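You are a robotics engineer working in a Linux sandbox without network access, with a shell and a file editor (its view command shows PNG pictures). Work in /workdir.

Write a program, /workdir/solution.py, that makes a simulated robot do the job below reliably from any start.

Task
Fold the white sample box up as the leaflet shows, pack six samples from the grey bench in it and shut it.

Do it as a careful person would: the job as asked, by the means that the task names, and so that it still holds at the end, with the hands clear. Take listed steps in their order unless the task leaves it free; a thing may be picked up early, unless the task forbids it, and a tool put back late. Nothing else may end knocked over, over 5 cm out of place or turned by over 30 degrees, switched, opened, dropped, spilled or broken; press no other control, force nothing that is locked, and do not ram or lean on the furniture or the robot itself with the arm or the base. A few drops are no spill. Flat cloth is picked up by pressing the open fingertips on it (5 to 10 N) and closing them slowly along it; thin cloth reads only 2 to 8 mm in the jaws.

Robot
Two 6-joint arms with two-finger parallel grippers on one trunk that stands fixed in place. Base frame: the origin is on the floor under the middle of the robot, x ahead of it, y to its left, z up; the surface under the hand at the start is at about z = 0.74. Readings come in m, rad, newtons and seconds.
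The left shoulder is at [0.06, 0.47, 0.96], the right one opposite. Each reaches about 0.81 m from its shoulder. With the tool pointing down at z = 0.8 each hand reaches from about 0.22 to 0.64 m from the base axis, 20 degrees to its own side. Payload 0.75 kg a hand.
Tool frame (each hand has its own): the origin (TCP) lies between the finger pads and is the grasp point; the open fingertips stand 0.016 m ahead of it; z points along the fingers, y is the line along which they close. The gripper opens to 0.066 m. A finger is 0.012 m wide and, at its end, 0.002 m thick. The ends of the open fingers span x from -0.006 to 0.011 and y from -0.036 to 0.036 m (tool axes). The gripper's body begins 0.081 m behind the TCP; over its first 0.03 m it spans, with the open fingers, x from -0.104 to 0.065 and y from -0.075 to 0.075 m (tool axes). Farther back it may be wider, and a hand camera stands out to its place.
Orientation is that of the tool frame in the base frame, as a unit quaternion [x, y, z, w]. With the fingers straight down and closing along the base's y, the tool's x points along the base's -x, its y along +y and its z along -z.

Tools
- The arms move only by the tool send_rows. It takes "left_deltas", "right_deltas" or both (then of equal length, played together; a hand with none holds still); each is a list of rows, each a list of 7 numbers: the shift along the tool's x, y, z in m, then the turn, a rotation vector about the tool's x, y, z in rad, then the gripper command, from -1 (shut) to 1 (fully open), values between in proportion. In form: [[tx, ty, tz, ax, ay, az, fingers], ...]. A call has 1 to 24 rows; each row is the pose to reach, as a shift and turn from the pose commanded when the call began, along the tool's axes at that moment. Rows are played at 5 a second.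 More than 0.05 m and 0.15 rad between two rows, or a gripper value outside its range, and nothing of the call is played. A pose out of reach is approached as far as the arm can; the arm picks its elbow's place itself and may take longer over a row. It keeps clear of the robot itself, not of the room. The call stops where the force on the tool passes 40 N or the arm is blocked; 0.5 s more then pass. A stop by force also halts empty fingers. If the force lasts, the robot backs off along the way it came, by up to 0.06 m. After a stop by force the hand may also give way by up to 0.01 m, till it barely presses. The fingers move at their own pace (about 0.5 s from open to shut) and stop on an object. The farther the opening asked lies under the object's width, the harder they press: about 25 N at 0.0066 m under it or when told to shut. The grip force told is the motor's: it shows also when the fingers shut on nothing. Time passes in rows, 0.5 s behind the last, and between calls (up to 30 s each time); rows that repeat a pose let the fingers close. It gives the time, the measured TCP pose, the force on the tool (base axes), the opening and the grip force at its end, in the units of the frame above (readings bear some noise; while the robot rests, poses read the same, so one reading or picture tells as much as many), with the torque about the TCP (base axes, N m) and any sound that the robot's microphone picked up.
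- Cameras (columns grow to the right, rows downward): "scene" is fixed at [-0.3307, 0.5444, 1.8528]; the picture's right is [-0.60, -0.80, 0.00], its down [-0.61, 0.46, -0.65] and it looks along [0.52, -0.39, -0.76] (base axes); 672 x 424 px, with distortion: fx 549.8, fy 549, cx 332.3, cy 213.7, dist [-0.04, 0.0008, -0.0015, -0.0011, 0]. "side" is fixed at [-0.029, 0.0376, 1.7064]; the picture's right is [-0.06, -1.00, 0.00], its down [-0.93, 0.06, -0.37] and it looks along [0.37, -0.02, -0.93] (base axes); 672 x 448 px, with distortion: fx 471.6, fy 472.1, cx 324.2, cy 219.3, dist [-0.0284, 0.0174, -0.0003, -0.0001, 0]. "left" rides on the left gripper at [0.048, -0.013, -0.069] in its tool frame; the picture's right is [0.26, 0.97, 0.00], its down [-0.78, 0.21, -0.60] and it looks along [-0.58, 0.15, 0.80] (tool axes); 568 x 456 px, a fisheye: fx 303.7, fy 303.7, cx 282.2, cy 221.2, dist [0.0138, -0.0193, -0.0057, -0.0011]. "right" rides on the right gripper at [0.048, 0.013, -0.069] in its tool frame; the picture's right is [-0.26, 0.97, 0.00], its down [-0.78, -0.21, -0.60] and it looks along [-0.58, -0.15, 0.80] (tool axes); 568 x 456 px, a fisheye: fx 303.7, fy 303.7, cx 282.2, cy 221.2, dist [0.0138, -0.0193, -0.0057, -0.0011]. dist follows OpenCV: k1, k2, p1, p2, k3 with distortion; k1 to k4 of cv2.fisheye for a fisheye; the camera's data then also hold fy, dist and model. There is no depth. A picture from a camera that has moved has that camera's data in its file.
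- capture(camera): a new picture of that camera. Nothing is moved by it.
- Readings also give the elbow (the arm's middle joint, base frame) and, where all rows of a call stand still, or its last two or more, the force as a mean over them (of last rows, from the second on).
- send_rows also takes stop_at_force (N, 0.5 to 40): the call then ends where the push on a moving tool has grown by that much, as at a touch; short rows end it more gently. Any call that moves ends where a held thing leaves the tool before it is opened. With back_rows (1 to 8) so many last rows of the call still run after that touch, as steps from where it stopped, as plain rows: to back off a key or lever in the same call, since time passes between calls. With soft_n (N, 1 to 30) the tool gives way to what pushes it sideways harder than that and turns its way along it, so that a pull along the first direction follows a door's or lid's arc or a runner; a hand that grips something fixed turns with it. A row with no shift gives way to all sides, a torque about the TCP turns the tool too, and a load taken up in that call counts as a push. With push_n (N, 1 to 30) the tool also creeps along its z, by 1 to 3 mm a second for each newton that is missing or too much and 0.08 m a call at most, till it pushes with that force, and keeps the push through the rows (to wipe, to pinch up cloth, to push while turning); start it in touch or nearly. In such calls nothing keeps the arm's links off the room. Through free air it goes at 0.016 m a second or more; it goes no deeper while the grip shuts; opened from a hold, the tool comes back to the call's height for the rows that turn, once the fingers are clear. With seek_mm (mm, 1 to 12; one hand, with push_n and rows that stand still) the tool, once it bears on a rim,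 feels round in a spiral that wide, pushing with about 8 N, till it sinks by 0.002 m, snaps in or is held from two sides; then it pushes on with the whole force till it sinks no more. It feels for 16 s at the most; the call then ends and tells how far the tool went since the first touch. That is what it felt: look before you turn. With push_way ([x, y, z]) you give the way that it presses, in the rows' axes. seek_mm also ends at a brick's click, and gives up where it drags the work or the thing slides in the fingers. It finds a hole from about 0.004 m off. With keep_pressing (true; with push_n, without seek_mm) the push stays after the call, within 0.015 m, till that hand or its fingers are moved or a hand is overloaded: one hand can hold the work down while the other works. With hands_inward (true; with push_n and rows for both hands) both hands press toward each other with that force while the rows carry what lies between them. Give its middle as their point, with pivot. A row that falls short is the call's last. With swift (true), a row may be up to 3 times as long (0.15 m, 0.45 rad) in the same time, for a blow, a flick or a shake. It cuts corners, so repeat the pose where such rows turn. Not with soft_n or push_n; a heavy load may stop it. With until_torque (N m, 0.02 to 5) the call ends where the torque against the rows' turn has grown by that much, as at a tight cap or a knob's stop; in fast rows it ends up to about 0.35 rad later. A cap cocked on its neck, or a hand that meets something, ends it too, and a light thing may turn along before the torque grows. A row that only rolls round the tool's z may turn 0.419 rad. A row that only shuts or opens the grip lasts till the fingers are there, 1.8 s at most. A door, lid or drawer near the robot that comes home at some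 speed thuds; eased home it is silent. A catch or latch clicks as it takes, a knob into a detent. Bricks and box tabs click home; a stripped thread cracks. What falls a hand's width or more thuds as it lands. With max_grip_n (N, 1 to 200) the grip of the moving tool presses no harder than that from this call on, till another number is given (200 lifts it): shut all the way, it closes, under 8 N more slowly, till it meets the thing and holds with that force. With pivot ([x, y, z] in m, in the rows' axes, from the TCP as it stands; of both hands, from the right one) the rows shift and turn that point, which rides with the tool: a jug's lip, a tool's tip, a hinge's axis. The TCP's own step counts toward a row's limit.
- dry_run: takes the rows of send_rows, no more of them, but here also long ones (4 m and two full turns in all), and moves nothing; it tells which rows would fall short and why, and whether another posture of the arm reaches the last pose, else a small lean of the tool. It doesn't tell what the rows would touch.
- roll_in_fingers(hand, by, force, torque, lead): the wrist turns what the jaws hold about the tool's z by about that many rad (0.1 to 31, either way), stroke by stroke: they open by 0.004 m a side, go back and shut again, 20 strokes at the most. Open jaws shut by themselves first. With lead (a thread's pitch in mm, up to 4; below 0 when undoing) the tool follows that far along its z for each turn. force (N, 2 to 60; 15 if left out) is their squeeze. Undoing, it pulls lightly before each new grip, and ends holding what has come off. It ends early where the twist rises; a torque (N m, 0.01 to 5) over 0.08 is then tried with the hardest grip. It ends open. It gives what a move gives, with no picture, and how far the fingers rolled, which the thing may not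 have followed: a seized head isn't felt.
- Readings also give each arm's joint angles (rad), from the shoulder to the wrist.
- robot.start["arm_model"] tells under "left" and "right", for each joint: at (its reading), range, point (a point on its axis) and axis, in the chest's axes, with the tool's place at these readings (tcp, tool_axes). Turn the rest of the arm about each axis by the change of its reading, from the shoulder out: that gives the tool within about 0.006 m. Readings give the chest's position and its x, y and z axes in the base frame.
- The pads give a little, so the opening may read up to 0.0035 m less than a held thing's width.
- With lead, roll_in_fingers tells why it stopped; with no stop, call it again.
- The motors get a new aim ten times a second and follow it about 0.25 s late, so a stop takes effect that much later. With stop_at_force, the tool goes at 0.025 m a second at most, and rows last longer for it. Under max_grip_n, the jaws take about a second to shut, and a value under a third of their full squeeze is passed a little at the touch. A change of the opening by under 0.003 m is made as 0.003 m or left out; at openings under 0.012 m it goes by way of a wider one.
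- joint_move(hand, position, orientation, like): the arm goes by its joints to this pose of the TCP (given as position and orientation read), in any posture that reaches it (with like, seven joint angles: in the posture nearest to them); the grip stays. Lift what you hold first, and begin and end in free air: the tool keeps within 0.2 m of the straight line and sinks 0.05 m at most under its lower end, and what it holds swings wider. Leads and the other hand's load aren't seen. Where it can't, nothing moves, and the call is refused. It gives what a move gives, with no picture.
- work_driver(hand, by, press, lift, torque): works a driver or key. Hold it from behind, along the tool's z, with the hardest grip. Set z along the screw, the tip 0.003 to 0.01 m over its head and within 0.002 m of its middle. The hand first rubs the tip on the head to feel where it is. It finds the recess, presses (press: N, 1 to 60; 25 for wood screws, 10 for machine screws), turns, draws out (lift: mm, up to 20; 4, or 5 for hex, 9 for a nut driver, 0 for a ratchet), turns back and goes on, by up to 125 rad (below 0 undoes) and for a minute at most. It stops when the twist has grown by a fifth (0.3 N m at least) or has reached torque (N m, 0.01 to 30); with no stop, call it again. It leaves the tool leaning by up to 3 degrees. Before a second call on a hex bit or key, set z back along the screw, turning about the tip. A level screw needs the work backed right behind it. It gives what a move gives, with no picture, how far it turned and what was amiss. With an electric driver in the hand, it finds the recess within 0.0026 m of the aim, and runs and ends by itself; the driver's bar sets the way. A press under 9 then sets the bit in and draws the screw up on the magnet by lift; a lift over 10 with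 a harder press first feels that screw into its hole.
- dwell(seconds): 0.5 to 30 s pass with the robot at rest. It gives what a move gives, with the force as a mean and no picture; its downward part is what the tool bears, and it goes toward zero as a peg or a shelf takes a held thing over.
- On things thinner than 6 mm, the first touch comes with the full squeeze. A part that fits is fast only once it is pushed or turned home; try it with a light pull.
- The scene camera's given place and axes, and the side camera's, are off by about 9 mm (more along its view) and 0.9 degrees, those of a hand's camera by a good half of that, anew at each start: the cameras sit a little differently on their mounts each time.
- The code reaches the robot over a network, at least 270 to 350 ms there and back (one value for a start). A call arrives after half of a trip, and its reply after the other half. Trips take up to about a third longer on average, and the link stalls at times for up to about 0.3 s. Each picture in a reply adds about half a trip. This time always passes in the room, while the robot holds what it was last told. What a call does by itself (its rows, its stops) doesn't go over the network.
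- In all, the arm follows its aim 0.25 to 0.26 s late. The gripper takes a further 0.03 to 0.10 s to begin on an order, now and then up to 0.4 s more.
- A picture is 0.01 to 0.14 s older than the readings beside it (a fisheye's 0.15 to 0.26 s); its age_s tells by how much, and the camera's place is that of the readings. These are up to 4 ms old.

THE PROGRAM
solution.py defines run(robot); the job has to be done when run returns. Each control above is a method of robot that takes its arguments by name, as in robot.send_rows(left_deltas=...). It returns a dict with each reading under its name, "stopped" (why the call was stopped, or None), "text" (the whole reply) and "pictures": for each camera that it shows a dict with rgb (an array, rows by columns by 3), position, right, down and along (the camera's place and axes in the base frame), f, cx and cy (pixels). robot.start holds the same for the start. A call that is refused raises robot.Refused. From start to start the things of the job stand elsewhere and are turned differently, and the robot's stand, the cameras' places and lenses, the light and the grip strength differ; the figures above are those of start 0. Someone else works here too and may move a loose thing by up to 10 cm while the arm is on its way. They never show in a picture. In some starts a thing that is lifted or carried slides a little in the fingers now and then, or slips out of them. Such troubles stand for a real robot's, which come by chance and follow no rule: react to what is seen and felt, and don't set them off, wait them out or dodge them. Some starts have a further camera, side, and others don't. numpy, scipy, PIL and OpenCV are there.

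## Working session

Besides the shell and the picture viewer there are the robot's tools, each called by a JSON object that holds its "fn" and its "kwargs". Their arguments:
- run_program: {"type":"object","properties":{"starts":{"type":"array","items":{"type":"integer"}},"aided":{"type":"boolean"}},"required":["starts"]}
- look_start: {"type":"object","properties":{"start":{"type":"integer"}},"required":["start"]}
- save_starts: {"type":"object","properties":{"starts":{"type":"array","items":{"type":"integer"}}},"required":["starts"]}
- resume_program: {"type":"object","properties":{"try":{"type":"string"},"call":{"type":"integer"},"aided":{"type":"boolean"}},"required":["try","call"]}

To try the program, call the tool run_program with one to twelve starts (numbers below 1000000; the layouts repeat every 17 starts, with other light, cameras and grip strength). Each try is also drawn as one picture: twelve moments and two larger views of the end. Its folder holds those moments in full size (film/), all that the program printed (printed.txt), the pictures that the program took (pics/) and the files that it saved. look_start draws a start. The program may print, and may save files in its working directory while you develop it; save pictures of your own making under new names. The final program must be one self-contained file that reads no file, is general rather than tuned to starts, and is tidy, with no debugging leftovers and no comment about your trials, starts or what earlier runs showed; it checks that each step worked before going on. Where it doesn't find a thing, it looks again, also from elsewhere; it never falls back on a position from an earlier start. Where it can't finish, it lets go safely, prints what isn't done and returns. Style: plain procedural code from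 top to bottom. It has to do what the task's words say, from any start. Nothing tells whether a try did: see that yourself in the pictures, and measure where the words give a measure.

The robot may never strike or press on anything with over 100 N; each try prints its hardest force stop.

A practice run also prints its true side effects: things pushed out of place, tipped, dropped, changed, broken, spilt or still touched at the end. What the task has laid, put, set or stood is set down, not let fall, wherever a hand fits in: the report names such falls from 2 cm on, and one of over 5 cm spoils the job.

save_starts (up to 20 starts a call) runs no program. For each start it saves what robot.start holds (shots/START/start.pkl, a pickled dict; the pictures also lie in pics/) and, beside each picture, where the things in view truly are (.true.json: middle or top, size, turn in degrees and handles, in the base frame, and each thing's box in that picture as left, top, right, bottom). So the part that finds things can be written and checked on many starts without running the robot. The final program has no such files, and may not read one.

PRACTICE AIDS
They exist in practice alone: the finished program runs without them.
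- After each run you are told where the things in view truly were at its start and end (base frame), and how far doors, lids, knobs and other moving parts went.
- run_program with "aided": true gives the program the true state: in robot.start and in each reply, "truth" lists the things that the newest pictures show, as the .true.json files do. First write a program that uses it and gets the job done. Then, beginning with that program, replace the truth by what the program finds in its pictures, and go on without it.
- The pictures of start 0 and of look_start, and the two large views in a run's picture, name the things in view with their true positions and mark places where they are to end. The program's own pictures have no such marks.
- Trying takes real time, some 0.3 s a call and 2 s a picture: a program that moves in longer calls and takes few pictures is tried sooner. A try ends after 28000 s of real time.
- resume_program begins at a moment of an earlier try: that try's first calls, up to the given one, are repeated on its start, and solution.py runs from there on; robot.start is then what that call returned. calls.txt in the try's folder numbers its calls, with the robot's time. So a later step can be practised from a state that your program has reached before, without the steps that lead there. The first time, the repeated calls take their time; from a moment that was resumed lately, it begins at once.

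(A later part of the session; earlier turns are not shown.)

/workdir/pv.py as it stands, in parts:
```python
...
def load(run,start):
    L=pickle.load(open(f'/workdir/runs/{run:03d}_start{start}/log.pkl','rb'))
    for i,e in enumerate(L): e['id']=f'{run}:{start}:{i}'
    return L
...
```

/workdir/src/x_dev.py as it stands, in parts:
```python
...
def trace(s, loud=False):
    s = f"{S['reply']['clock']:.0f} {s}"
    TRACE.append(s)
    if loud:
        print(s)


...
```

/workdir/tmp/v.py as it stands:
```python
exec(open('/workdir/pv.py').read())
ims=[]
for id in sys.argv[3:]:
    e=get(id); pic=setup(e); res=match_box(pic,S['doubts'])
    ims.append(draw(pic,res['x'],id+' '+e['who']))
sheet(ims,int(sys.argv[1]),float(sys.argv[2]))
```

```bash
cd /workdir && cat src/bb_find.py src/c_move.py src/d_look.py
```

```text
# ---------------------------------------------------------------- finding things

CELL = 0.002
GRID = np.stack(np.meshgrid(np.arange(0.05, 0.85, CELL), np.arange(-0.55, 0.75, CELL), indexing="ij"), -1)
SAMPLE = np.array([0.046, 0.056, 0.018])


def from_above(pic, image, height=0.0, coarse=1):
    """An image of this camera laid out on a level plane over the bench; zero where it isn't seen."""
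    grid = GRID[::coarse, ::coarse]
    pixels = project(pic, eye_of(pic, S["x"])[0], np.dstack([grid, np.full(grid.shape[:2], BENCH + height)]))
    return cv2.remap(image.astype(np.float32), np.nan_to_num(pixels, nan=-9).astype(np.float32), None, cv2.INTER_LINEAR)


def warmth_of(pic):
    """The log of red over blue: lowest on the bench, higher on card and highest on wood."""
    colour = cv2.GaussianBlur(pic["rgb"].astype(np.float32), (0, 0), 0.8) + 8
    return np.log(colour[..., 0] / colour[..., 2])


def search_box(pics, reach, turned):
    """Put the box where its low parts cover most card and least bench, within so many m and degrees of where it was."""
    grid, levels = GRID[::3, ::3], []
    for pic in pics:
        light, warmth = pic["grey"] / pic["white"], warmth_of(pic)
        warmth -= np.percentile(warmth[light > 0.25], 15)
        level = np.maximum(np.interp(light, [0.5, 0.68], [-1, 1]), np.interp(warmth, [0.08, 0.16], [-1, 1])) * np.interp(light, [0.12, 0.25], [0, 1])
        level = from_above(pic, level, coarse=3)
        levels.append(level * ~hidden(pic, given_pose(pic)[:3, 3], np.c_[grid.reshape(-1, 2), np.full(level.size, BENCH)]).reshape(level.shape))
    centre, best = box_pose()[:3, 3], (-np.inf,)
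    for yaw in np.degrees(rotvec(box_pose()[:3, :3])[2]) + np.arange(-turned, turned + 1, 4):
        frames, score = panel_frames(frame(turn(Z, yaw), centre), fold_angles()), 0
        for pic, level in zip(pics, levels):
            eye, shapes = given_pose(pic)[:3, 3], np.zeros((2, 141, 141), np.float32)
            for name in NAMES:
                corners = put(frames[name], np.c_[np.array(PANELS[name][3]) * MM, np.zeros(len(PANELS[name][3]))])
                shadow = eye + (corners - eye) * ((BENCH - eye[2]) / np.minimum(corners[:, 2:] - eye[2], -0.02))
                cv2.fillPoly(shapes[int(corners[:, 2].max() > BENCH + 0.07)], [np.round((shadow - centre)[:, 1::-1] / (3 * CELL) + 70).astype(np.int32)], 1)
            ring = (cv2.dilate(shapes[0], np.ones((9, 9))) - shapes[0]) * (1 - shapes[1])
            score = score + cv2.filter2D(level, -1, shapes[0] - ring, borderType=cv2.BORDER_CONSTANT)
        score[(grid[..., 0] > 0.63) | (np.linalg.norm(grid - centre[:2], axis=2) > reach)] = -np.inf
        cell = np.unravel_index(score.argmax(), score.shape)
        best = max(best, (score[cell], yaw, *grid[cell]))
    S["x"][SLOT["box"]] = [0, 0, np.radians(best[1]), best[2], best[3], 0]
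    forget_box(0.018, 4)


def forget_box(shift, degrees):
    """The box may have slid and turned by about this much."""
    loosen(SLOT["box"], [0, 0, np.radians(degrees), shift, shift, 0])


def wood_in(pic, least):
    """How much each pixel looks like wood rather than bench, card or robot, from 0 to 1. Wood is at least that much warmer."""
    warmth, red = warmth_of(pic), cv2.GaussianBlur(pic["rgb"][..., 0].astype(np.float32), (0, 0), 0.8)
    lit = (pic["grey"] > 0.25 * pic["white"]) & (warmth < np.percentile(warmth, 70))
    least = np.interp(pic["grey"] / np.median(pic["grey"][lit]), [0.5, 0.75, 1.3, 1.55], [0.2, least, least, 0.2])
    return np.clip((warmth - np.median(warmth[lit])) / least - 1, 0, 1) * np.clip((red - 18) / 8, 0, 1)


def shows(pic, T):
    """Whether a sample lying there would be near enough and in the picture."""
    eye, points = eye_of(pic, S["x"])[0], put(T, SAMPLE * [(x, y, 1) for x in (-0.3, 0.3) for y in (-0.3, 0.3)])
    seen = np.isfinite(sample(pic["grey"], project(pic, eye, points))) & ~hidden(pic, eye[:3, 3], points)
    return seen.all() and np.linalg.norm(T[:3, 3] - eye[:3, 3]) < 0.38


def samples_in(pic, least=0.72):
    """The labelled wooden blocks in a picture, best match first, as frames on the bench with x across their short side."""
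    area, tops, sides = np.s_[50:330, 30:400], [], []
    for wood in (wood_in(pic, 0.2), wood_in(pic, 0.05)):
        tops.append(from_above(pic, wood, SAMPLE[2])[area])
        sides.append(np.minimum(tops[-1], from_above(pic, wood)[area]))
    bright = from_above(pic, pic["grey"], SAMPLE[2])[area]
    pale = np.clip((bright / (cv2.medianBlur(bright.astype(np.uint8), 61) + 10.0) - 0.9) / 0.5, 0, 1).astype(np.float32) * (1 - tops[0])
    offsets = np.moveaxis(np.mgrid[-23:24, -23:24], 0, -1) * CELL
    best, yaws = np.zeros(pale.shape), np.zeros(pale.shape)
    for yaw in range(0, 360, 5):
        across, along = np.moveaxis(offsets @ turn(Z, yaw)[:2, :2], -1, 0)
        outside = np.maximum(abs(across) - SAMPLE[0] / 2, abs(along) - SAMPLE[1] / 2)
        body, label, ring = (np.float32(mask / mask.sum()) for mask in (
            (outside < 0) & (along < 0.008), (abs(across) < 0.018) & (abs(along - 0.0165) < 0.006), (outside > 0) & (outside < 0.008)))
        score = np.max([cv2.filter2D(top, -1, body - 0.3 * label) - 1.3 * cv2.filter2D(side, -1, ring) for top, side in zip(tops, sides)], 0)
        score *= np.sqrt(np.clip(cv2.filter2D(pale, -1, label - ring) / 0.6, 0, 1))
        yaws[score > best], best = yaw, np.maximum(best, score)
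    x, y = np.moveaxis(GRID[area], -1, 0)
    best[(x > 0.64) & (y > -0.12) | (x > 0.58) & (y > 0.1)] = 0
    found = []
    while best.max() > least:
        cell = np.unravel_index(best.argmax(), best.shape)
        found.append(frame(turn(Z, yaws[cell]), [x[cell], y[cell], BENCH]))
        best[np.hypot(x - x[cell], y - y[cell]) < 0.052] = 0
    return [T for T in found if shows(pic, T)]


# ---------------------------------------------------------------- moving

def joint_lags(hand, q):
    """How far each joint sags under the arm's weight, and how far its friction holds it back, in rad."""
    frames = chain(hand, q)
    points = np.array([frames[1][:3, 3], frames[2][:3, 3], frames[4][:3, 3], put(frames[6], [-0.015, 0, -0.1])])
    weights = np.array([4.0, 6.1, 6.9, 6.1])
    load = np.zeros(6)
    for j, first in ((1, 0), (2, 1), (3, 3), (4, 3)):
        load[j] = np.cross(weights[first:] @ (points[first:] - frames[j][:3, 3]), -Z) @ frames[j][:3, :3] @ AXES[j] * SIGN[hand][j]
    return load * [0, 0.0026, 0.0025, 0.012, 0.012, 0], [0.0035, 0.003, 0.004, 0.002, 0.002, 0.005] + abs(load) * [0, 0.0013, 0.0013, 0, 0, 0]


def note(reply):
    S["reply"] = reply
    S["clicks"] += str(reply.get("heard")).count("click")
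    for hand in HANDS:
        q = np.delete(reply[hand + "_joint angles"], 2)
        S["q"][hand] = joints_for(hand, frame(chain(hand, q)[-1][:3, :3], reply[hand + "_position"] + S["tcp_fix"][hand] @ chain(hand, q)[-1][:3, :3].T), q)
    return reply


def begin(robot):
    start = robot.start
    S.update(robot=robot, q={}, aim={}, goal={}, drag={}, strain={}, mount={}, tcp_fix={}, opening={}, pins={}, doubts={}, lost=True, adrift=set(HANDS), packed=set(), clicks=0)
    begin_estimate()
    for hand in HANDS:
        model = start["arm_model"][hand]
        q = np.delete(model["at"], 2)
        T = chain(hand, q)[-1]
        S["mount"][hand] = inv(T) @ given_pose(start["pictures"][hand])
        S["tcp_fix"][hand] = (T[:3, 3] - model["tcp"] - start["chest position"]) @ T[:3, :3]
        S["q"][hand], S["goal"][hand], S["opening"][hand] = q, q, JAW
        S["drag"][hand] = S["strain"][hand] = np.zeros(6)
    S["reply"] = start


def solve(hand, T, like):
    """The joint readings at which the tool truly is at T."""
    q = joints_for(hand, T, like)
    for _ in range(3):
        q = joints_for(hand, T @ inv(true_tool(hand, q)) @ chain(hand, q)[-1], q)
    return q


def where(hand):
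    return true_tool(hand, S["q"][hand])


def meant(hand):
    return true_tool(hand, S["goal"][hand])


def told(hand, q):
    """The pose to command for joint angles q."""
    return chain(hand, q)[-1] @ frame(p=-S["tcp_fix"][hand])


def swing(hand, T):
    """Go to T by the joints, through free air. After this the commanded pose is known exactly."""
    q = solve(hand, T, S["goal"][hand])
    aim = told(hand, q - joint_lags(hand, q)[0])
    S["adrift"].discard(hand)
    note(S["robot"].joint_move(hand=hand, position=aim[:3, 3].tolist(), like=np.insert(q, 2, 0).tolist(),
                               orientation=Rotation.from_matrix(aim[:3, :3]).as_quat().tolist()))
    S["aim"][hand], S["goal"][hand], S["drag"][hand], S["strain"][hand] = aim, q, np.zeros(6), np.zeros(6)


def between(A, B, step=0.025, degrees=6):
    count = int(max(np.linalg.norm(B[:3, 3] - A[:3, 3]) / step, np.degrees(np.linalg.norm(rotvec(A[:3, :3].T @ B[:3, :3]))) / degrees)) + 1
    return [blend(A, B, (k + 1) / count) for k in range(count)]


def row(T, opening=None, force=None, at=None):
    """One row: the tool's true pose, the jaws' opening, and a force that the hand is to exert at a point."""
    return T, opening, np.zeros(6) if force is None else np.r_[np.cross(put(T, TIP) if at is None else at, force), force]


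def grip_of(hand):
    return np.clip(2 * S["opening"][hand] / JAW - 1, -1, 1)


def command(hand, T, opening, wrench):
    """The pose and grip to command for a row. It leads the joints' sag and friction, and the force asked for."""
    q = solve(hand, T, S["goal"][hand])
    strain = GIVE * SIGN[hand] * [wrench @ twists(F)[:, :3] @ axis for F, axis in zip(chain(hand, q), AXES)]
    S["drag"][hand] = np.clip(S["drag"][hand] + (q + strain - S["goal"][hand] - S["strain"][hand]) / 0.002, -1, 1)
    S["goal"][hand], S["strain"][hand] = q, strain
    S["opening"][hand] = S["opening"][hand] if opening is None else opening
    sag, friction = joint_lags(hand, q)
    return told(hand, q + strain - sag + 0.9 * friction * S["drag"][hand]), grip_of(hand)


BODY = np.array([(x, y, z) for z, xs, ys in ((-76, (-22, 22), (-75, 75)), (-69, (65,), (-25, 25)), (-85, (-104,), (-22, 22)))
                 for x in xs for y in ys]) * MM


def body_gap(T):
    """How far the hand's body keeps from the bench and from the robot's platform."""
    x, _, z = put(T, BODY).T
    return min((z - BENCH).min(), np.maximum(x - 0.18, z - 0.83).min())


def send(steps, **options):
    """Send the first of these steps, {hand: (pose, grip)}, as rows. Gives the reply and the step that each row leads to."""
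    rows, leads, last = {hand: [] for hand in steps[0]}, [], dict(S["aim"])
    for k, step in enumerate(steps):
        parts = max(len(between(last[hand], aim, 0.048, 8.4)) for hand, (aim, _) in step.items())
        if len(leads) + parts > 24:
            break
        for hand, (aim, grip) in step.items():
            deltas = [inv(S["aim"][hand]) @ blend(last[hand], aim, (i + 1) / parts) for i in range(parts)]
            rows[hand] += [[*D[:3, 3].tolist(), *rotvec(D[:3, :3]).tolist(), float(grip)] for D in deltas]
            last[hand] = aim
        leads += [k] * parts
    expect(leads, "an arm would have to swing too far at once")
    reply = note(S["robot"].send_rows(**{hand + "_deltas": rows[hand] for hand in rows}, **options))
    S["aim"] = last
    return reply, leads


def follow(steps, **options):
    """Send these steps while a hand that pins keeps pressing. A stop is a setback, unless only a held thing slipped out."""
    moving, steps = set(steps[0]), [dict(S["pins"], **step) for step in steps]
    while steps:
        reply, leads = send(steps, **options)
        done = leads[-1] + 1
        if reply["stopped"] or any("out of reach" in key for key in reply):
            for hand in HANDS if reply["stopped"] else moving:
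                S["aim"][hand] = told(hand, S["q"][hand] - joint_lags(hand, S["q"][hand])[0])
                S["adrift"].add(hand)
            if "left the tool" not in str(reply["stopped"]):
                for hand in set(HANDS) - set(S["pins"]) | moving:
                    S["goal"][hand], S["strain"][hand] = S["q"][hand], np.zeros(6)
                raise Setback(reply["stopped"] or "a pose was out of reach")
            done = leads[max(0, int(re.search(r"row (\d+)", reply["text"]).group(1)) - 2)]
        steps = steps[done:]


def play(paths, **options):
    """Play rows, {hand: [row, ...]}."""
    expect(all(body_gap(T) > min(0.004, body_gap(meant(hand)) - 0.002) for hand in paths for T, _, _ in paths[hand]), "a hand would come too low")
    follow([{hand: command(hand, *path[min(k, len(path) - 1)]) for hand, path in paths.items()}
            for k in range(max(len(path) for path in paths.values()))], **options)


def toward(hand, T, opening=None, step=0.01):
    """Rows that lead straight to T."""
    return [row(P, opening) for P in between(meant(hand), T, step)]


def move(hand, T, opening=None, step=0.02):
    play({hand: toward(hand, T, opening, step)})


def settle(hand, T, within=0.0008, tries=3):
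    """Bring the fingertips to T against the joints' friction."""
    for _ in range(tries):
        if np.linalg.norm(put(where(hand), TIP) - put(T, TIP)) < within:
            break
        q = solve(hand, T, S["goal"][hand])
        miss = q - S["q"][hand]
        sag, friction = joint_lags(hand, q)
        lead = joints_for(hand, S["aim"][hand] @ frame(p=S["tcp_fix"][hand]), q) - S["q"][hand] + sag
        way = np.sign(miss) * (abs(miss) > 0.0008)
        lead = np.where(way == 0, lead, way * np.maximum(lead * way, 0.8 * friction))
        S["goal"][hand], S["drag"][hand] = q, np.clip(lead / friction, -1, 1)
        follow([{hand: (told(hand, q - sag + lead), grip_of(hand))}] * 2)


def picture(name):
    return prepare(name, S["robot"].capture(camera=name)["pictures"][name])


def pose_at(point, along, closing):
    """The tool pose with the middle of its fingertips at a point, its fingers and its jaws in these directions."""
    z = unit(along)
    y = unit(np.asarray(closing, float) - z * np.dot(closing, z))
    R = np.array([np.cross(y, z), y, z]).T
    return frame(R, point - R @ TIP)


def view_pose(hand, target, distance, along, closing):
    """The tool pose whose camera has the target a little above the middle of its picture."""
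    R = pose_at(target, along, closing)[:3, :3]
    return frame(R, target - R @ (S["mount"][hand][:3, 3] + distance * unit(S["mount"][hand][:3, :3] @ [0, -0.25, 1])))


def finger_at(point, along, closing, opening):
    """The tool pose with the inner edge of one fingertip at a point; the other finger lies toward `closing`."""
    T = pose_at(point, along, closing)
    return shifted(T, T[:3, 1] * opening / 2)


def flipped(T, stalk):
    """The same grip, turned so that the side with the long camera stalk faces that way."""
    if T[:3, 0] @ stalk <= 0:
        return T
    return pose_at(put(T, TIP), T[:3, 2], -T[:3, 1])


def travel(hand, T, opening=None, height=0.09):
    """Up, across by the joints with the fingertips at least this high, and down to T."""
    start = meant(hand)
    up, over = (shifted(P, Z * max(0, BENCH + height - put(P, TIP)[2])) for P in (start, T))
    a, b = solve(hand, up, S["goal"][hand]), solve(hand, over, None)
    across = [true_tool(hand, q) for q in np.linspace(a, b, 13)]
    count = max(len(between(P, Q, 0.04 / 12, 7.5 / 12)) for P, Q in zip(across, across[1:]))
    across = [true_tool(hand, q) for q in np.linspace(a, b, count + 1)[1:]]
    across = [shifted(P, Z * max(0, BENCH + height - put(P, TIP)[2])) for P in across]
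    rows = [row(P) for P in between(start, up, 0.02)]
    if hand in S["adrift"]:
        play({hand: rows})
        swing(hand, up)
        rows = []
    play({hand: rows + [row(P, opening) for P in across + between(over, T, 0.02)]})


def own_side(hand):
    return np.sign(SHOULDER[hand][1])


def outward(hand, point):
    """The level direction from a hand's shoulder to a point."""
    return unit((point - SHOULDER[hand]) * [1, 1, 0])


def reach_slack(hand, T):
    q = solve(hand, T, None)
    return slack(q) - 20 * np.linalg.norm(true_tool(hand, q)[:3, 3] - T[:3, 3])


def withdraw(hand):
    """Take a hand out of the way, over the lid if that stands up."""
    T = pose_at([0.33, 0.38 * own_side(hand), 0.98], -Z, Y)
    if len(between(meant(hand), T)) > 1 or hand in S["adrift"]:
        travel(hand, T, height=0.22 if hand == "left" and fold_angles()["back wall"] > 10 else 0.09)


def make_room(hand):
    """Withdraw the other hand, unless it holds the box."""
    for other in set(HANDS) - {hand} - set(S["pins"]):
        withdraw(other)


def keep_pressing(hand):
    """From now on this hand's last row is repeated in every call."""
    S["pins"][hand] = S["aim"][hand], grip_of(hand)


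def let_go(hand, back=0.03):
    """Stop pressing, open the jaws and draw the fingers back the way they point."""
    pressed = S["pins"].pop(hand, None) and S["opening"][hand] > S["reply"][hand + "_width"] - 0.003
    T, loose = meant(hand), min(JAW, S["reply"][hand + "_width"] + 0.02)
    rows = [row(T)] * 2 + [row(T, loose)] * 3 * (not pressed)
    play({hand: rows + [row(P) for P in between(T, T @ frame(p=-Z * back), 0.012)]}, max_grip_n=200)


# ---------------------------------------------------------------- looking at the box

def on_box(x, y, z=0):
    return put(box_pose(), np.array([x, y, z]) * MM)


def box_way(x, y, z=0):
    return box_pose()[:3, :3] @ unit([x, y, z])


def ray(out, degrees):
    """The direction that many degrees up and over from `out`."""
    return out * np.cos(np.radians(degrees)) + Z * np.sin(np.radians(degrees))


def angle_of(name):
    return fold_angles()[name]


def panel(name, changes=()):
    """The frame of a panel, with some folds at other angles."""
    return panel_frames(box_pose(), dict(fold_angles(), **dict(changes)))[name]


def on_panel(name, x, y, changes=()):
    """Where a point of the blank's underside (mm) is, and the direction in which its panel folds."""
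    T = panel(name, changes)
    return put(T, [x * MM, y * MM, 0]), T[:3, 2]


def set_box(T, shift, degrees):
    S["x"][SLOT["box"]] = [0, 0, rotvec(T[:3, :3])[2], *T[:2, 3], 0]
    forget_box(shift, degrees)


def doubt(names, choices):
    """What is done next may leave these folds at any of these angles."""
    S["doubts"][tuple(names)] = list(choices)


def look(camera, doubts=None):
    """Take a picture and bring the estimate into line with it. A very poor match counts only if it shows much and the box was free to move."""
    pic = picture(camera)
    result = match_box(pic, doubts or {})
    good = result["good"]
    if good.sum() >= max(20, len(good) / 2):
        accept(result)
    else:
        expect(doubts is None and (len(good) < 60 or good.mean() > 0.25 or S["pins"]), "the box is not as I expected it")
    return pic


def check_folds(camera):
    """Look, and settle the folds that are in doubt."""
    pic = look(camera, S["doubts"])
    S["doubts"] = {}
    return pic


def hover(hand, x, y, distance, height):
    """Bring a hand's camera over this part of the box, as steeply as the arm's reach allows."""
    target = on_box(x, y, 20)
    out = outward(hand, target)
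    poses = (view_pose(hand, target, distance, -Z + lean * out, np.cross(Z, out)) for lean in np.arange(-0.2, 1.5, 0.1))
    T = next((T for T in poses if reach_slack(hand, T) > 0.25), None)
    expect(T is not None, "the box is out of reach")
    make_room(hand)
    travel(hand, T, JAW, height)


def inspect(hand, x, y):
    hover(hand, x, y, 0.23, 0.09)
    return check_folds(hand)


def find_box():
    """Look for the box from high above. If it is lost, search the whole bench with all cameras first."""
    if S["lost"]:
        set_box(frame(p=[0.42, 0.1, BENCH]), 0, 0)
        search_box([picture(name) for name in S["robot"].start["pictures"]], 0.6, 60)
    S["lost"] = True
    hand = "left" if on_box(0, 0)[1] > -0.08 else "right"
    hover(hand, 0, 20, 0.33, 0.22)
    search_box([picture(hand)], 0.12, 24)
    check_folds(hand)
    S["lost"] = False


def survey(again):
    """Find the blank, and learn from it and from the fingertips where the hands and cameras truly are."""
    def view(hand, T):
        travel(hand, T, JAW)
        pic = look(hand)
        S["calibrated"][hand] = S["calibrated"][hand] or match_fingers(pic)

    if not again:
        S["calibrated"] = {hand: match_fingers(prepare(hand, S["robot"].start["pictures"][hand])) for hand in HANDS}
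        for hand in HANDS:
            swing(hand, where(hand))
        withdraw("right")
        find_box()
    for target, along, closing in (((0, 0), (0, 0, -1), Y), ((0, 30), (0, -0.3, -1), X), ((-20, 20), (0.4, 0, -1), X + Y), ((0, 0), (0, -0.2, -1), Y - X)):
        view("left", view_pose("left", on_box(*target), 0.21, along, closing))
    withdraw("left")
    for along, closing in (((0.3, 0.6, -1), Y - X), ((0.2, 0.7, -1), Y), ((0.3, 0.4, -1), 0.3 * Y - X)):
        T = view_pose("right", on_box(0, -110), 0.25, along, closing)
        while reach_slack("right", T) < 0.1:
            T = shifted(T, -0.02 * outward("right", T[:3, 3]))
        view("right", T)
    expect(all(S["calibrated"].values()), "a hand's camera does not show its fingertips well")
```

```bash
cd /workdir && head -60 runs/079_start102/trace.txt | cut -c1-220; python3 - <<'E'
exec(open('/workdir/pv.py').read())
L=load(79,102)
for e in L[:40]: print(e['id'],e['who'],e['call'],e['pic']['camera'])
E
```

```text
0 == survey 0
9 #3 travel<withdraw box 417,175,29 |r 331,-379,240 lag 1,1,-0 w65.9 g0 F6,3,1
15 #15 look left find_box:9 170/173 err 1,0,2.3  0.1s
20 #18 look left view:2 95/100 err 5,3,0.8  0.1s
25 #21 look left view:2 136/141 err 5,3,0.8  0.1s
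29 #24 look left view:2 121/125 err 6,3,0.2  0.1s
34 #27 look left view:2 142/147 err 7,3,0.2  0.1s
41 #31 look right view:2 71/125 err 11,9,1.1  0.1s
45 #34 look right view:2 56/159 err 11,9,1.1  0.1s
49 #37 look right view:2 80/165 err 11,9,1.1  0.1s
49 survey ok
49 == clear_bench 0
74 #50 pick:8  |r -251,-307,8 lag -0,1,0 w65.9 g0 F0,1,2
76 #51 pick:10  |r -251,-307,8 lag -0,1,-0 w44.8 g33 F-1,0,6 held 2,-10,-1 t0
80 #52 travel<set_down  |r -142,-565,18 lag -1,-0,-2 w44.8 g33 F-3,1,3 held -2,-7,-2 t3
82 #53 set_down:5  |r -139,-566,9 lag 1,-1,1 w54.8 g0 F2,-0,-4
92 #57 pick:8  |r -125,-274,7 lag 1,-2,-1 w65.9 g0 F2,-1,2
96 #60 pick:10  |r -124,-271,8 lag 1,1,-0 w44.8 g33 F9,2,-0 held 3,-10,-2 t0
100 #61 travel<set_down  |r -210,-526,21 lag -0,-1,1 w44.8 g33 F1,-0,3 held -2,-7,1 t4
102 #62 set_down:5  |r -211,-526,8 lag -2,-1,0 w54.8 g0 F-2,2,-3
112 #66 pick:8  |r -255,-207,8 lag 0,1,-0 w65.9 g0 F2,1,2
114 #67 pick:10  |r -255,-207,7 lag -0,1,-1 w44.8 g33 F1,0,4 held 2,-12,-2 t0
118 #68 travel<set_down  |r -279,-484,19 lag 0,1,-1 w44.8 g33 F1,-1,2 held -4,-7,-1 t3
120 #69 set_down:5  |r -278,-485,8 lag 1,-1,0 w54.8 g0 F5,-0,-4
130 #73 pick:8  |r -166,-150,7 lag -3,1,-1 w65.9 g0 F-3,-0,2
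133 #75 pick:10  |r -163,-151,7 lag 1,-1,-1 w45.1 g33 F-5,-3,1 held -4,-12,-2 t0
136 #76 travel<set_down  |r -349,-445,21 lag -1,-0,1 w45.1 g33 F1,0,3 held -6,-6,-0 t2
139 #77 set_down:5  |r -349,-445,8 lag -1,-0,-0 w55.1 g0 F3,0,-5
148 #81 pick:8  |r -295,-111,9 lag -1,1,1 w65.9 g0 F-0,1,3
150 #82 pick:10  |r -295,-110,9 lag -1,2,1 w44.8 g32 F-3,-0,4 held -1,-11,-1 t0
154 #83 travel<set_down  |r -101,-497,20 lag -1,-1,-0 w44.8 g33 F2,-1,2 held -0,-8,-0 t2
156 #84 set_down:5  |r -99,-497,11 lag 2,-1,3 w54.8 g0 F-4,2,-3
203 #107 pick:8  |r -82,-245,7 lag -1,-1,-1 w65.9 g0 F3,-0,1
207 #110 pick:10  |r -80,-244,11 lag 2,0,3 w44.8 g33 F-5,-2,-0 held 1,-11,-1 t1
210 #111 travel<set_down  |r -307,-377,21 lag 1,-1,1 w44.8 g33 F0,-1,2 held -8,-5,2 t3
213 #112 set_down:5  |r -309,-377,7 lag -1,-1,-1 w54.8 g0 F-1,1,-3
213 clear_bench ok
213 == start_sides 0
221 #114 slide:14 box 399,123,28 |l -45,6,29 lag 1,1,0 w65.9 g0 F-1,0,-5
228 #118 look left shift_box:12 151/153 err 1,-1,1.1  0.1s
244 #122 slide:14 box 397,110,2 |l 105,158,26 lag -3,-1,-2 w65.9 g0 F-1,1,-4 |r -37,-38,30 lag 1,1,-1 w65.9 g0 F9,8,-5
252 #126 look left shift_box:12 144/146 err 1,-2,0.3  0.1s
260 #130 look right pin:10 61/149 err 1,-2,0.3  0.1s
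265 #131 pin:12 box 397,109,2 |r -95,10,6 lag -2,0,0 w0.0 g26 F6,10,20
270 #132 travel<rub_up box 397,108,2 |l 117,59,34 lag -1,-1,1 w55.9 g0 F3,-1,2
270 #134 look left rub_up:17 107/119 err 0,2,0.4  0.1s
272 #135 rub_up:19  |l 117,59,10 lag -1,-1,2 w55.9 g0 F1,-2,4 |r -95,9,6 lag -2,-0,0 w0.0 g26 F6,10,23
278 #139 rub_up:24 box 396,108,2 |l 118,59,4 lag 0,-1,1 w55.9 g0 F-4,2,5 |r -96,9,6 lag -3,-1,0 w0.0 g26 F5,9,23
279 #140 rub_up:25  |l 117,60,4 lag -1,-0,1 w50.2 g3 F10,-3,6 |r -96,9,6 lag -3,-1,0 w0.0 g26 F5,8,23
281 #141 rub_up:27  |l 118,60,4 lag 1,0,1 w47.3 g4 F1,2,19 |r -96,9,6 lag -3,-1,0 w0.0 g26 F5,8,24
284 #142 rub_up:28 box 393,109,2 t10 ls=10 fw=2 bw=3 rs=9 |l 110,63,49 lag -1,3,-4 w46.7 g4 F18,-8,-5 |r -97,9,8 lag -4,-1,2 w0.0 g26 F3,4,28
287 #143 rub_up:30 box 395,108,3 ls=1 bw=0 rs=0 |l 56,58,134 lag -10,-2,-8 w17.8 g0 F8,-7,-2 |r -98,8,6 lag -5,-2,0 w0.0 g26 F3,5,25
289 #144 rub_up:31  |l 104,53,8 lag -14,-7,-3 w0.0 g0 F-13,8,3 |r -98,7,6 lag -5,-2,0 w0.0 g26 F3,5,26
291 #145 rub_up:33  |l 116,61,30 lag -1,1,-1 w65.9 g0 F-2,0,-5 |r -98,7,6 lag -5,-2,0 w0.0 g26 F3,5,25
293 #146 unpin:3 box 395,108,2 |r -95,10,24 lag -2,0,-1 w0.0 g26 F6,10,-5
303 #150 look left start_sides:9 141/151 err 0,0,1.4  0.6s
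303 start_sides SETBACK the near side stayed flat
308 #151 let_go:5  |l -8,-0,202 lag 0,1,1 w65.9 g0 F-10,12,-4
310 #152 let_go:5  |r -107,-490,240 lag -1,1,0 w20.0 g0 F2,1,-0
316 #158 look left find_box:9 203/208 err -0,1,1.4  0.1s
79:102:0 find_box:4 4 scene
79:102:1 find_box:4 6 right
79:102:2 find_box:4 8 left
79:102:3 find_box:4 10 side
79:102:4 find_box:8 13 left
79:102:5 find_box:9 15 left
79:102:6 view:2 18 left
79:102:7 view:2 21 left
79:102:8 view:2 24 left
79:102:9 view:2 27 left
79:102:10 view:2 31 right
79:102:11 view:2 34 right
79:102:12 view:2 37 right
79:102:13 find_samples:7 40 right
79:102:14 find_samples:7 43 right
79:102:15 find_samples:7 46 right
79:102:16 pick:3 49 right
79:102:17 pick:3 56 right
79:102:18 pick:3 65 right
79:102:19 pick:3 72 right
79:102:20 pick:3 80 right
79:102:21 pick:3 88 right
79:102:22 find_samples:7 91 right
79:102:23 find_samples:7 94 right
79:102:24 find_samples:7 97 right
79:102:25 find_samples:7 100 right
79:102:26 find_samples:7 103 right
79:102:27 pick:3 106 right
79:102:28 shift_box:12 118 left
79:102:29 shift_box:12 126 left
79:102:30 pin:10 130 right
79:102:31 rub_up:17 134 left
79:102:32 start_sides:9 150 left
79:102:33 find_box:8 156 left
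79:102:34 find_box:9 158 left
79:102:35 pin:10 162 right
79:102:36 rub_up:17 166 left
79:102:37 start_sides:9 182 left
79:102:38 find_box:8 188 left
79:102:39 find_box:9 190 left
```

```bash
cd /workdir && python3 tmp/v.py 2 1.2 79:102:10 79:102:11 79:102:12 79:102:30
```

```text
(no output)
```

View /workdir/tmp/a.png

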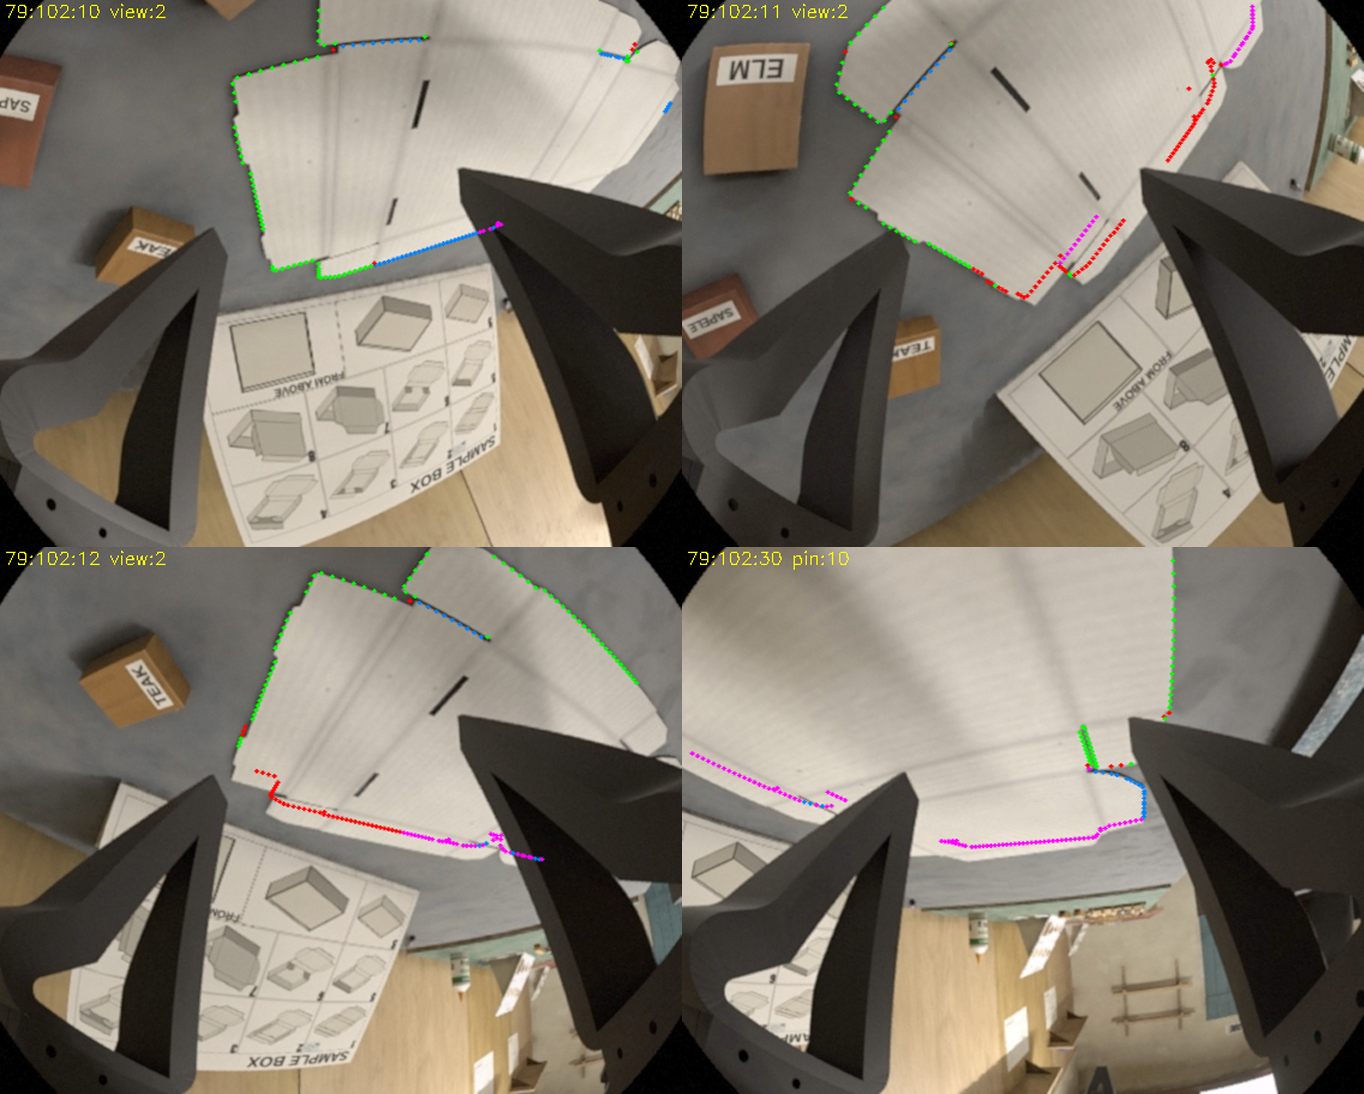

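```bash
cd /workdir && cat src/x_dev.py | head -130; python3 - <<'E'
import glob,re,collections
import numpy as np
D=collections.defaultdict(list)
for f in sorted(glob.glob('/workdir/runs/07[2-9]_start*/trace.txt')):
    s=f.split('/')[-2]
    for l in open(f):
        m=re.search(r'look (\w+) (\w+):(\d+) (\d+)/(\d+)',l)
        if m: D[(m[1],m[2])].append((int(m[4])/max(1,int(m[5])),int(m[5]),s[1:3]+':'+s[9:]))
for k,v in D.items():
    r=np.array([a[0] for a in v]); n=np.array([a[1] for a in v])
    print(k,len(v),'n',np.percentile(n,[0,50]).astype(int),'ratio',np.percentile(r,[0,5,25,50]).round(2),[ (a[2],round(a[0],2),a[1]) for a in sorted(v)[:4] if a[0]<0.7])
E
```

```text
import pickle, sys, base64, zlib, time
np.set_printoptions(precision=1, suppress=True, linewidth=200)
LOG, TR, SHOWN, CKPT, CALLS, TRACE = [], {}, {}, {}, [0], []
RESUME = FROM = UNTIL = None
CHEAT = False
AB = {n: "".join(w[0] for w in n.split()) for n in NAMES}
fmt = lambda v, d=0: ",".join(f"{x:.{d}f}" for x in v)


def trace(s, loud=False):
    s = f"{S['reply']['clock']:.0f} {s}"
    TRACE.append(s)
    if loud:
        print(s)


def truth(reply=None):
    reply = reply or S["reply"]
    now = CALLS[0]
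    for t in reply.get("truth", []):
        if t["name"].startswith("white sample box"):
            TR[t["name"][17:] or "base"] = dict(t, call=now)
    TR["samples"] = dict(all=[t for t in reply.get("truth", []) if t["name"] == "sample"])
    if all(TR.get(n, {}).get("call") == now for n in ("base", "lid")) and TR.get("back wall", {}).get("call") != now:
        b = TR["base"]
        d = (np.array(TR["lid"]["pivot"]) - b["centre"]) @ turn(Z, b["yaw"])
        TR["back wall"] = dict(now=np.degrees(np.arctan2(d[2], d[1] - 0.0815)), call=now)
    return TR


def state():
    t = TR
    if "base" not in t:
        return ""
    b = t["base"]
    s = f"box {b['centre'][0]*1000:.0f},{b['centre'][1]*1000:.0f},{b['yaw']:.0f}" + (f" t{b['tilt']}" if b["tilt"] else "")
    if SHOWN.get("box") == s:
        s = ""
    else:
        SHOWN["box"] = s
    return s + "".join(f" {AB[n]}={v['now']:.0f}" for n, v in t.items() if n in FOLDS and abs(v["now"] - SHOWN.get(n, 0)) > 1.4 and not SHOWN.update({n: v["now"]}))


def caller():
    f = sys._getframe(2)
    names = []
    while f and len(names) < 2:
        if f.f_code.co_name not in ("play", "move", "note", "look", "squeeze", "_play", "<lambda>", "inspect", "check_folds", "hover", "wrapped", "carry_out"):
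            names.append(f.f_code.co_name + (f":{f.f_lineno - f.f_code.co_firstlineno}" if not names else ""))
        f = f.f_back
    return names[0] if not names[0].startswith("travel") else "travel<" + names[1]


_note = note
def note(reply):
    _note(reply)
    truth(reply)
    for line in reply["text"].split("\n"):
        if line and not line.startswith(("left_", "right_", "chest", "clock", "left joints", "right joints", "stops so far")):
            trace("## " + line[:160])
    return reply


_play = play
def play(paths, **options):
    who = caller()
    try:
        _play(paths, **options)
    finally:
        s, B, r = state(), inv(box_pose()), S["reply"]
        if not who.startswith("travel") or s or holding():
            for h in list(paths) + list(S["pins"]) * who.startswith(("start_front", "rub_up")):
                tip = put(B @ where(h), TIP) * 1000
                s += f" |{h[0]} {fmt(tip)} lag {fmt(tip - put(B @ meant(h), TIP) * 1000)} w{r[h + '_width'] * 1000:.1f} g{r[h + '_grasp_force']:.0f} F{fmt(np.array(r[h + '_force']) @ B[:3, :3].T)}"
            if holding() and TR["samples"]["all"]:
                t = min(TR["samples"]["all"], key=lambda t: np.linalg.norm(t["centre"] - where("right")[:3, 3]))
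                s += f" held {fmt((put(inv(where('right')), t['centre']) - TIP) * 1000)} t{t['tilt']}"
            trace(f"#{CALLS[0]} {who} {s}")


_picture = picture
def picture(name):
    reply = S["robot"].capture(camera=name)
    pic = prepare(name, reply["pictures"][name])
    truth(reply)
    seen = list(TR["samples"]["all"])
    if "truth" in reply and name != "scene":
        truth(S["robot"].capture(camera="scene"))
    S["pic"] = pic
    LOG.append(dict(pic={k: v for k, v in pic.items() if k not in ("grey", "rgb")}, x=S["x"].copy(), P=S["P"].astype(np.float32), mount=S["mount"], q=dict(S["q"]), who=caller(), call=CALLS[0],
                    reply={k: v for k, v in S["reply"].items() if k not in ("pictures", "truth", "text")}, base=TR.get("base"), samples=seen, held=holding(),
                    folds={n: v["now"] for n, v in TR.items() if n in FOLDS and v["call"] >= CALLS[0] - 1}, png=cv2.imencode(".jpg", pic["rgb"], [1, 97])[1]))
    return pic


def inject(folds):
    b = TR["base"]
    S["x"][116:119] = np.radians(b["yaw"]), *b["centre"][:2]
    i = np.arange(116, 119)
    S["P"][i] = 0; S["P"][:, i] = 0; S["P"][i, i] = np.square([0.006, 0.0006, 0.0006])
    for n, a in folds.items():
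        set_fold(n, a, 0.6)


_match_box = match_box
def match_box(pic, doubts):
    r = _match_box(pic, doubts)
    S["match"] = f"{r['good'].sum()}/{len(r['good'])}"
    return r


_look = look
def look(camera, doubts=None):
    x0, P0, failed, t0 = S["x"].copy(), S["P"].copy(), "", time.process_time()
    try:
        _look(camera, doubts)
    except Setback:
        failed = " FAILED"
        if not CHEAT:
            LOG[-1].update(doubts=dict(doubts or {}), after=S["x"].copy(), look=True)
            trace(f"look {camera} {caller()} FAILED", True)
            raise
    e = LOG[-1]
    e.update(doubts=dict(doubts or {}), after=S["x"].copy(), look=True)
    if "base" in TR:
        b, f, x = TR["base"], fold_angles(), S["x"][SLOT["box"]]
        d, dyaw = (x[3:5] - b["centre"][:2]) * 1000, np.degrees(x[2]) - b["yaw"]
        d -= S.get("offset", 0)
('left', 'find_box') 40 n [173 222] ratio [0.75 0.83 0.97 0.98] []
('left', 'survey') 24 n [116 156] ratio [0.88 0.9  0.93 0.95] []
('right', 'survey') 18 n [146 183] ratio [0.9  0.93 0.95 0.97] []
('left', 'shift_box') 103 n [142 171] ratio [0.72 0.78 0.91 0.96] []
('right', 'pin') 95 n [ 52 132] ratio [0.38 0.65 0.7  0.8 ] [('79:102', 0.38, 145), ('79:102', 0.41, 149), ('79:102', 0.45, 145), ('72:15', 0.6, 143)]
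('left', 'rub_up') 26 n [116 124] ratio [0.86 0.88 0.89 0.9 ] []
('left', 'start_sides') 50 n [138 154] ratio [0.9  0.92 0.94 0.96] []
('left', 'pin') 71 n [44 60] ratio [0.6  0.69 0.78 0.95] [('79:104', 0.6, 53), ('79:107', 0.63, 57), ('79:105', 0.67, 54), ('79:111', 0.69, 54)]
('right', 'rub_up') 26 n [130 146] ratio [0.35 0.92 0.93 0.94] [('79:102', 0.35, 130)]
('left', 'press_over') 48 n [ 95 121] ratio [0.14 0.81 0.89 0.91] [('72:15', 0.14, 97)]
('left', 'fold_sides') 23 n [187 196] ratio [0.89 0.9  0.9  0.91] []
('right', 'sweep_ear') 45 n [140 175] ratio [0.71 0.79 0.85 0.87] []
('right', 'fold_front_ears') 22 n [184 199] ratio [0.83 0.85 0.87 0.88] []
('left', 'start_front') 23 n [116 126] ratio [0.56 0.66 0.8  0.87] [('72:15', 0.56, 126), ('79:111', 0.66, 119), ('79:103', 0.69, 124), ('79:105', 0.69, 124)]
('right', 'fold_front') 21 n [185 205] ratio [0.66 0.69 0.72 0.77] [('79:104', 0.66, 207), ('75:43', 0.69, 219), ('79:106', 0.7, 210), ('75:13', 0.7, 195)]
('right', 'roll_front') 21 n [61 92] ratio [0.74 0.75 0.8  0.83] []
('left', 'sweep_ear') 40 n [ 98 122] ratio [0.8  0.82 0.87 0.89] []
('left', 'fold_back_ears') 20 n [183 191] ratio [0.84 0.87 0.91 0.93] []
('right', 'grip_front') 21 n [65 72] ratio [0.95 0.97 0.99 0.99] []
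('left', 'inspect_lid') 81 n [240 273] ratio [0.76 0.78 0.81 0.84] []
('left', 'bend_in_air') 61 n [176 255] ratio [0.67 0.7  0.77 0.8 ] [('75:9', 0.67, 192), ('72:8', 0.7, 185)]
('right', 'pack') 181 n [165 182] ratio [0.8  0.84 0.87 0.89] []
('right', 'put_in') 115 n [33 73] ratio [0.56 0.69 0.84 0.91] [('76:43', 0.56, 125), ('75:13', 0.58, 91), ('79:104', 0.63, 97), ('75:13', 0.64, 100)]
('left', 'lean_lid') 20 n [113 137] ratio [0.81 0.84 0.86 0.88] []
('right', 'wings_in') 40 n [110 134] ratio [0.62 0.66 0.76 0.81] [('79:108', 0.62, 134), ('75:13', 0.64, 129), ('79:104', 0.66, 142), ('75:9', 0.69, 134)]
('right', 'shut') 25 n [153 262] ratio [0.77 0.8  0.87 0.91] []
('left', 'view') 72 n [100 150] ratio [0.84 0.91 0.94 0.96] []
('right', 'view') 54 n [125 175] ratio [0.26 0.54 0.94 0.96] [('75:43', 0.26, 237), ('79:102', 0.35, 159), ('79:102', 0.48, 165), ('79:102', 0.57, 125)]
('right', 'find_astray') 47 n [164 168] ratio [0.79 0.84 0.87 0.88] []
('right', 'find_box') 8 n [226 256] ratio [0.81 0.81 0.87 0.92] []
```

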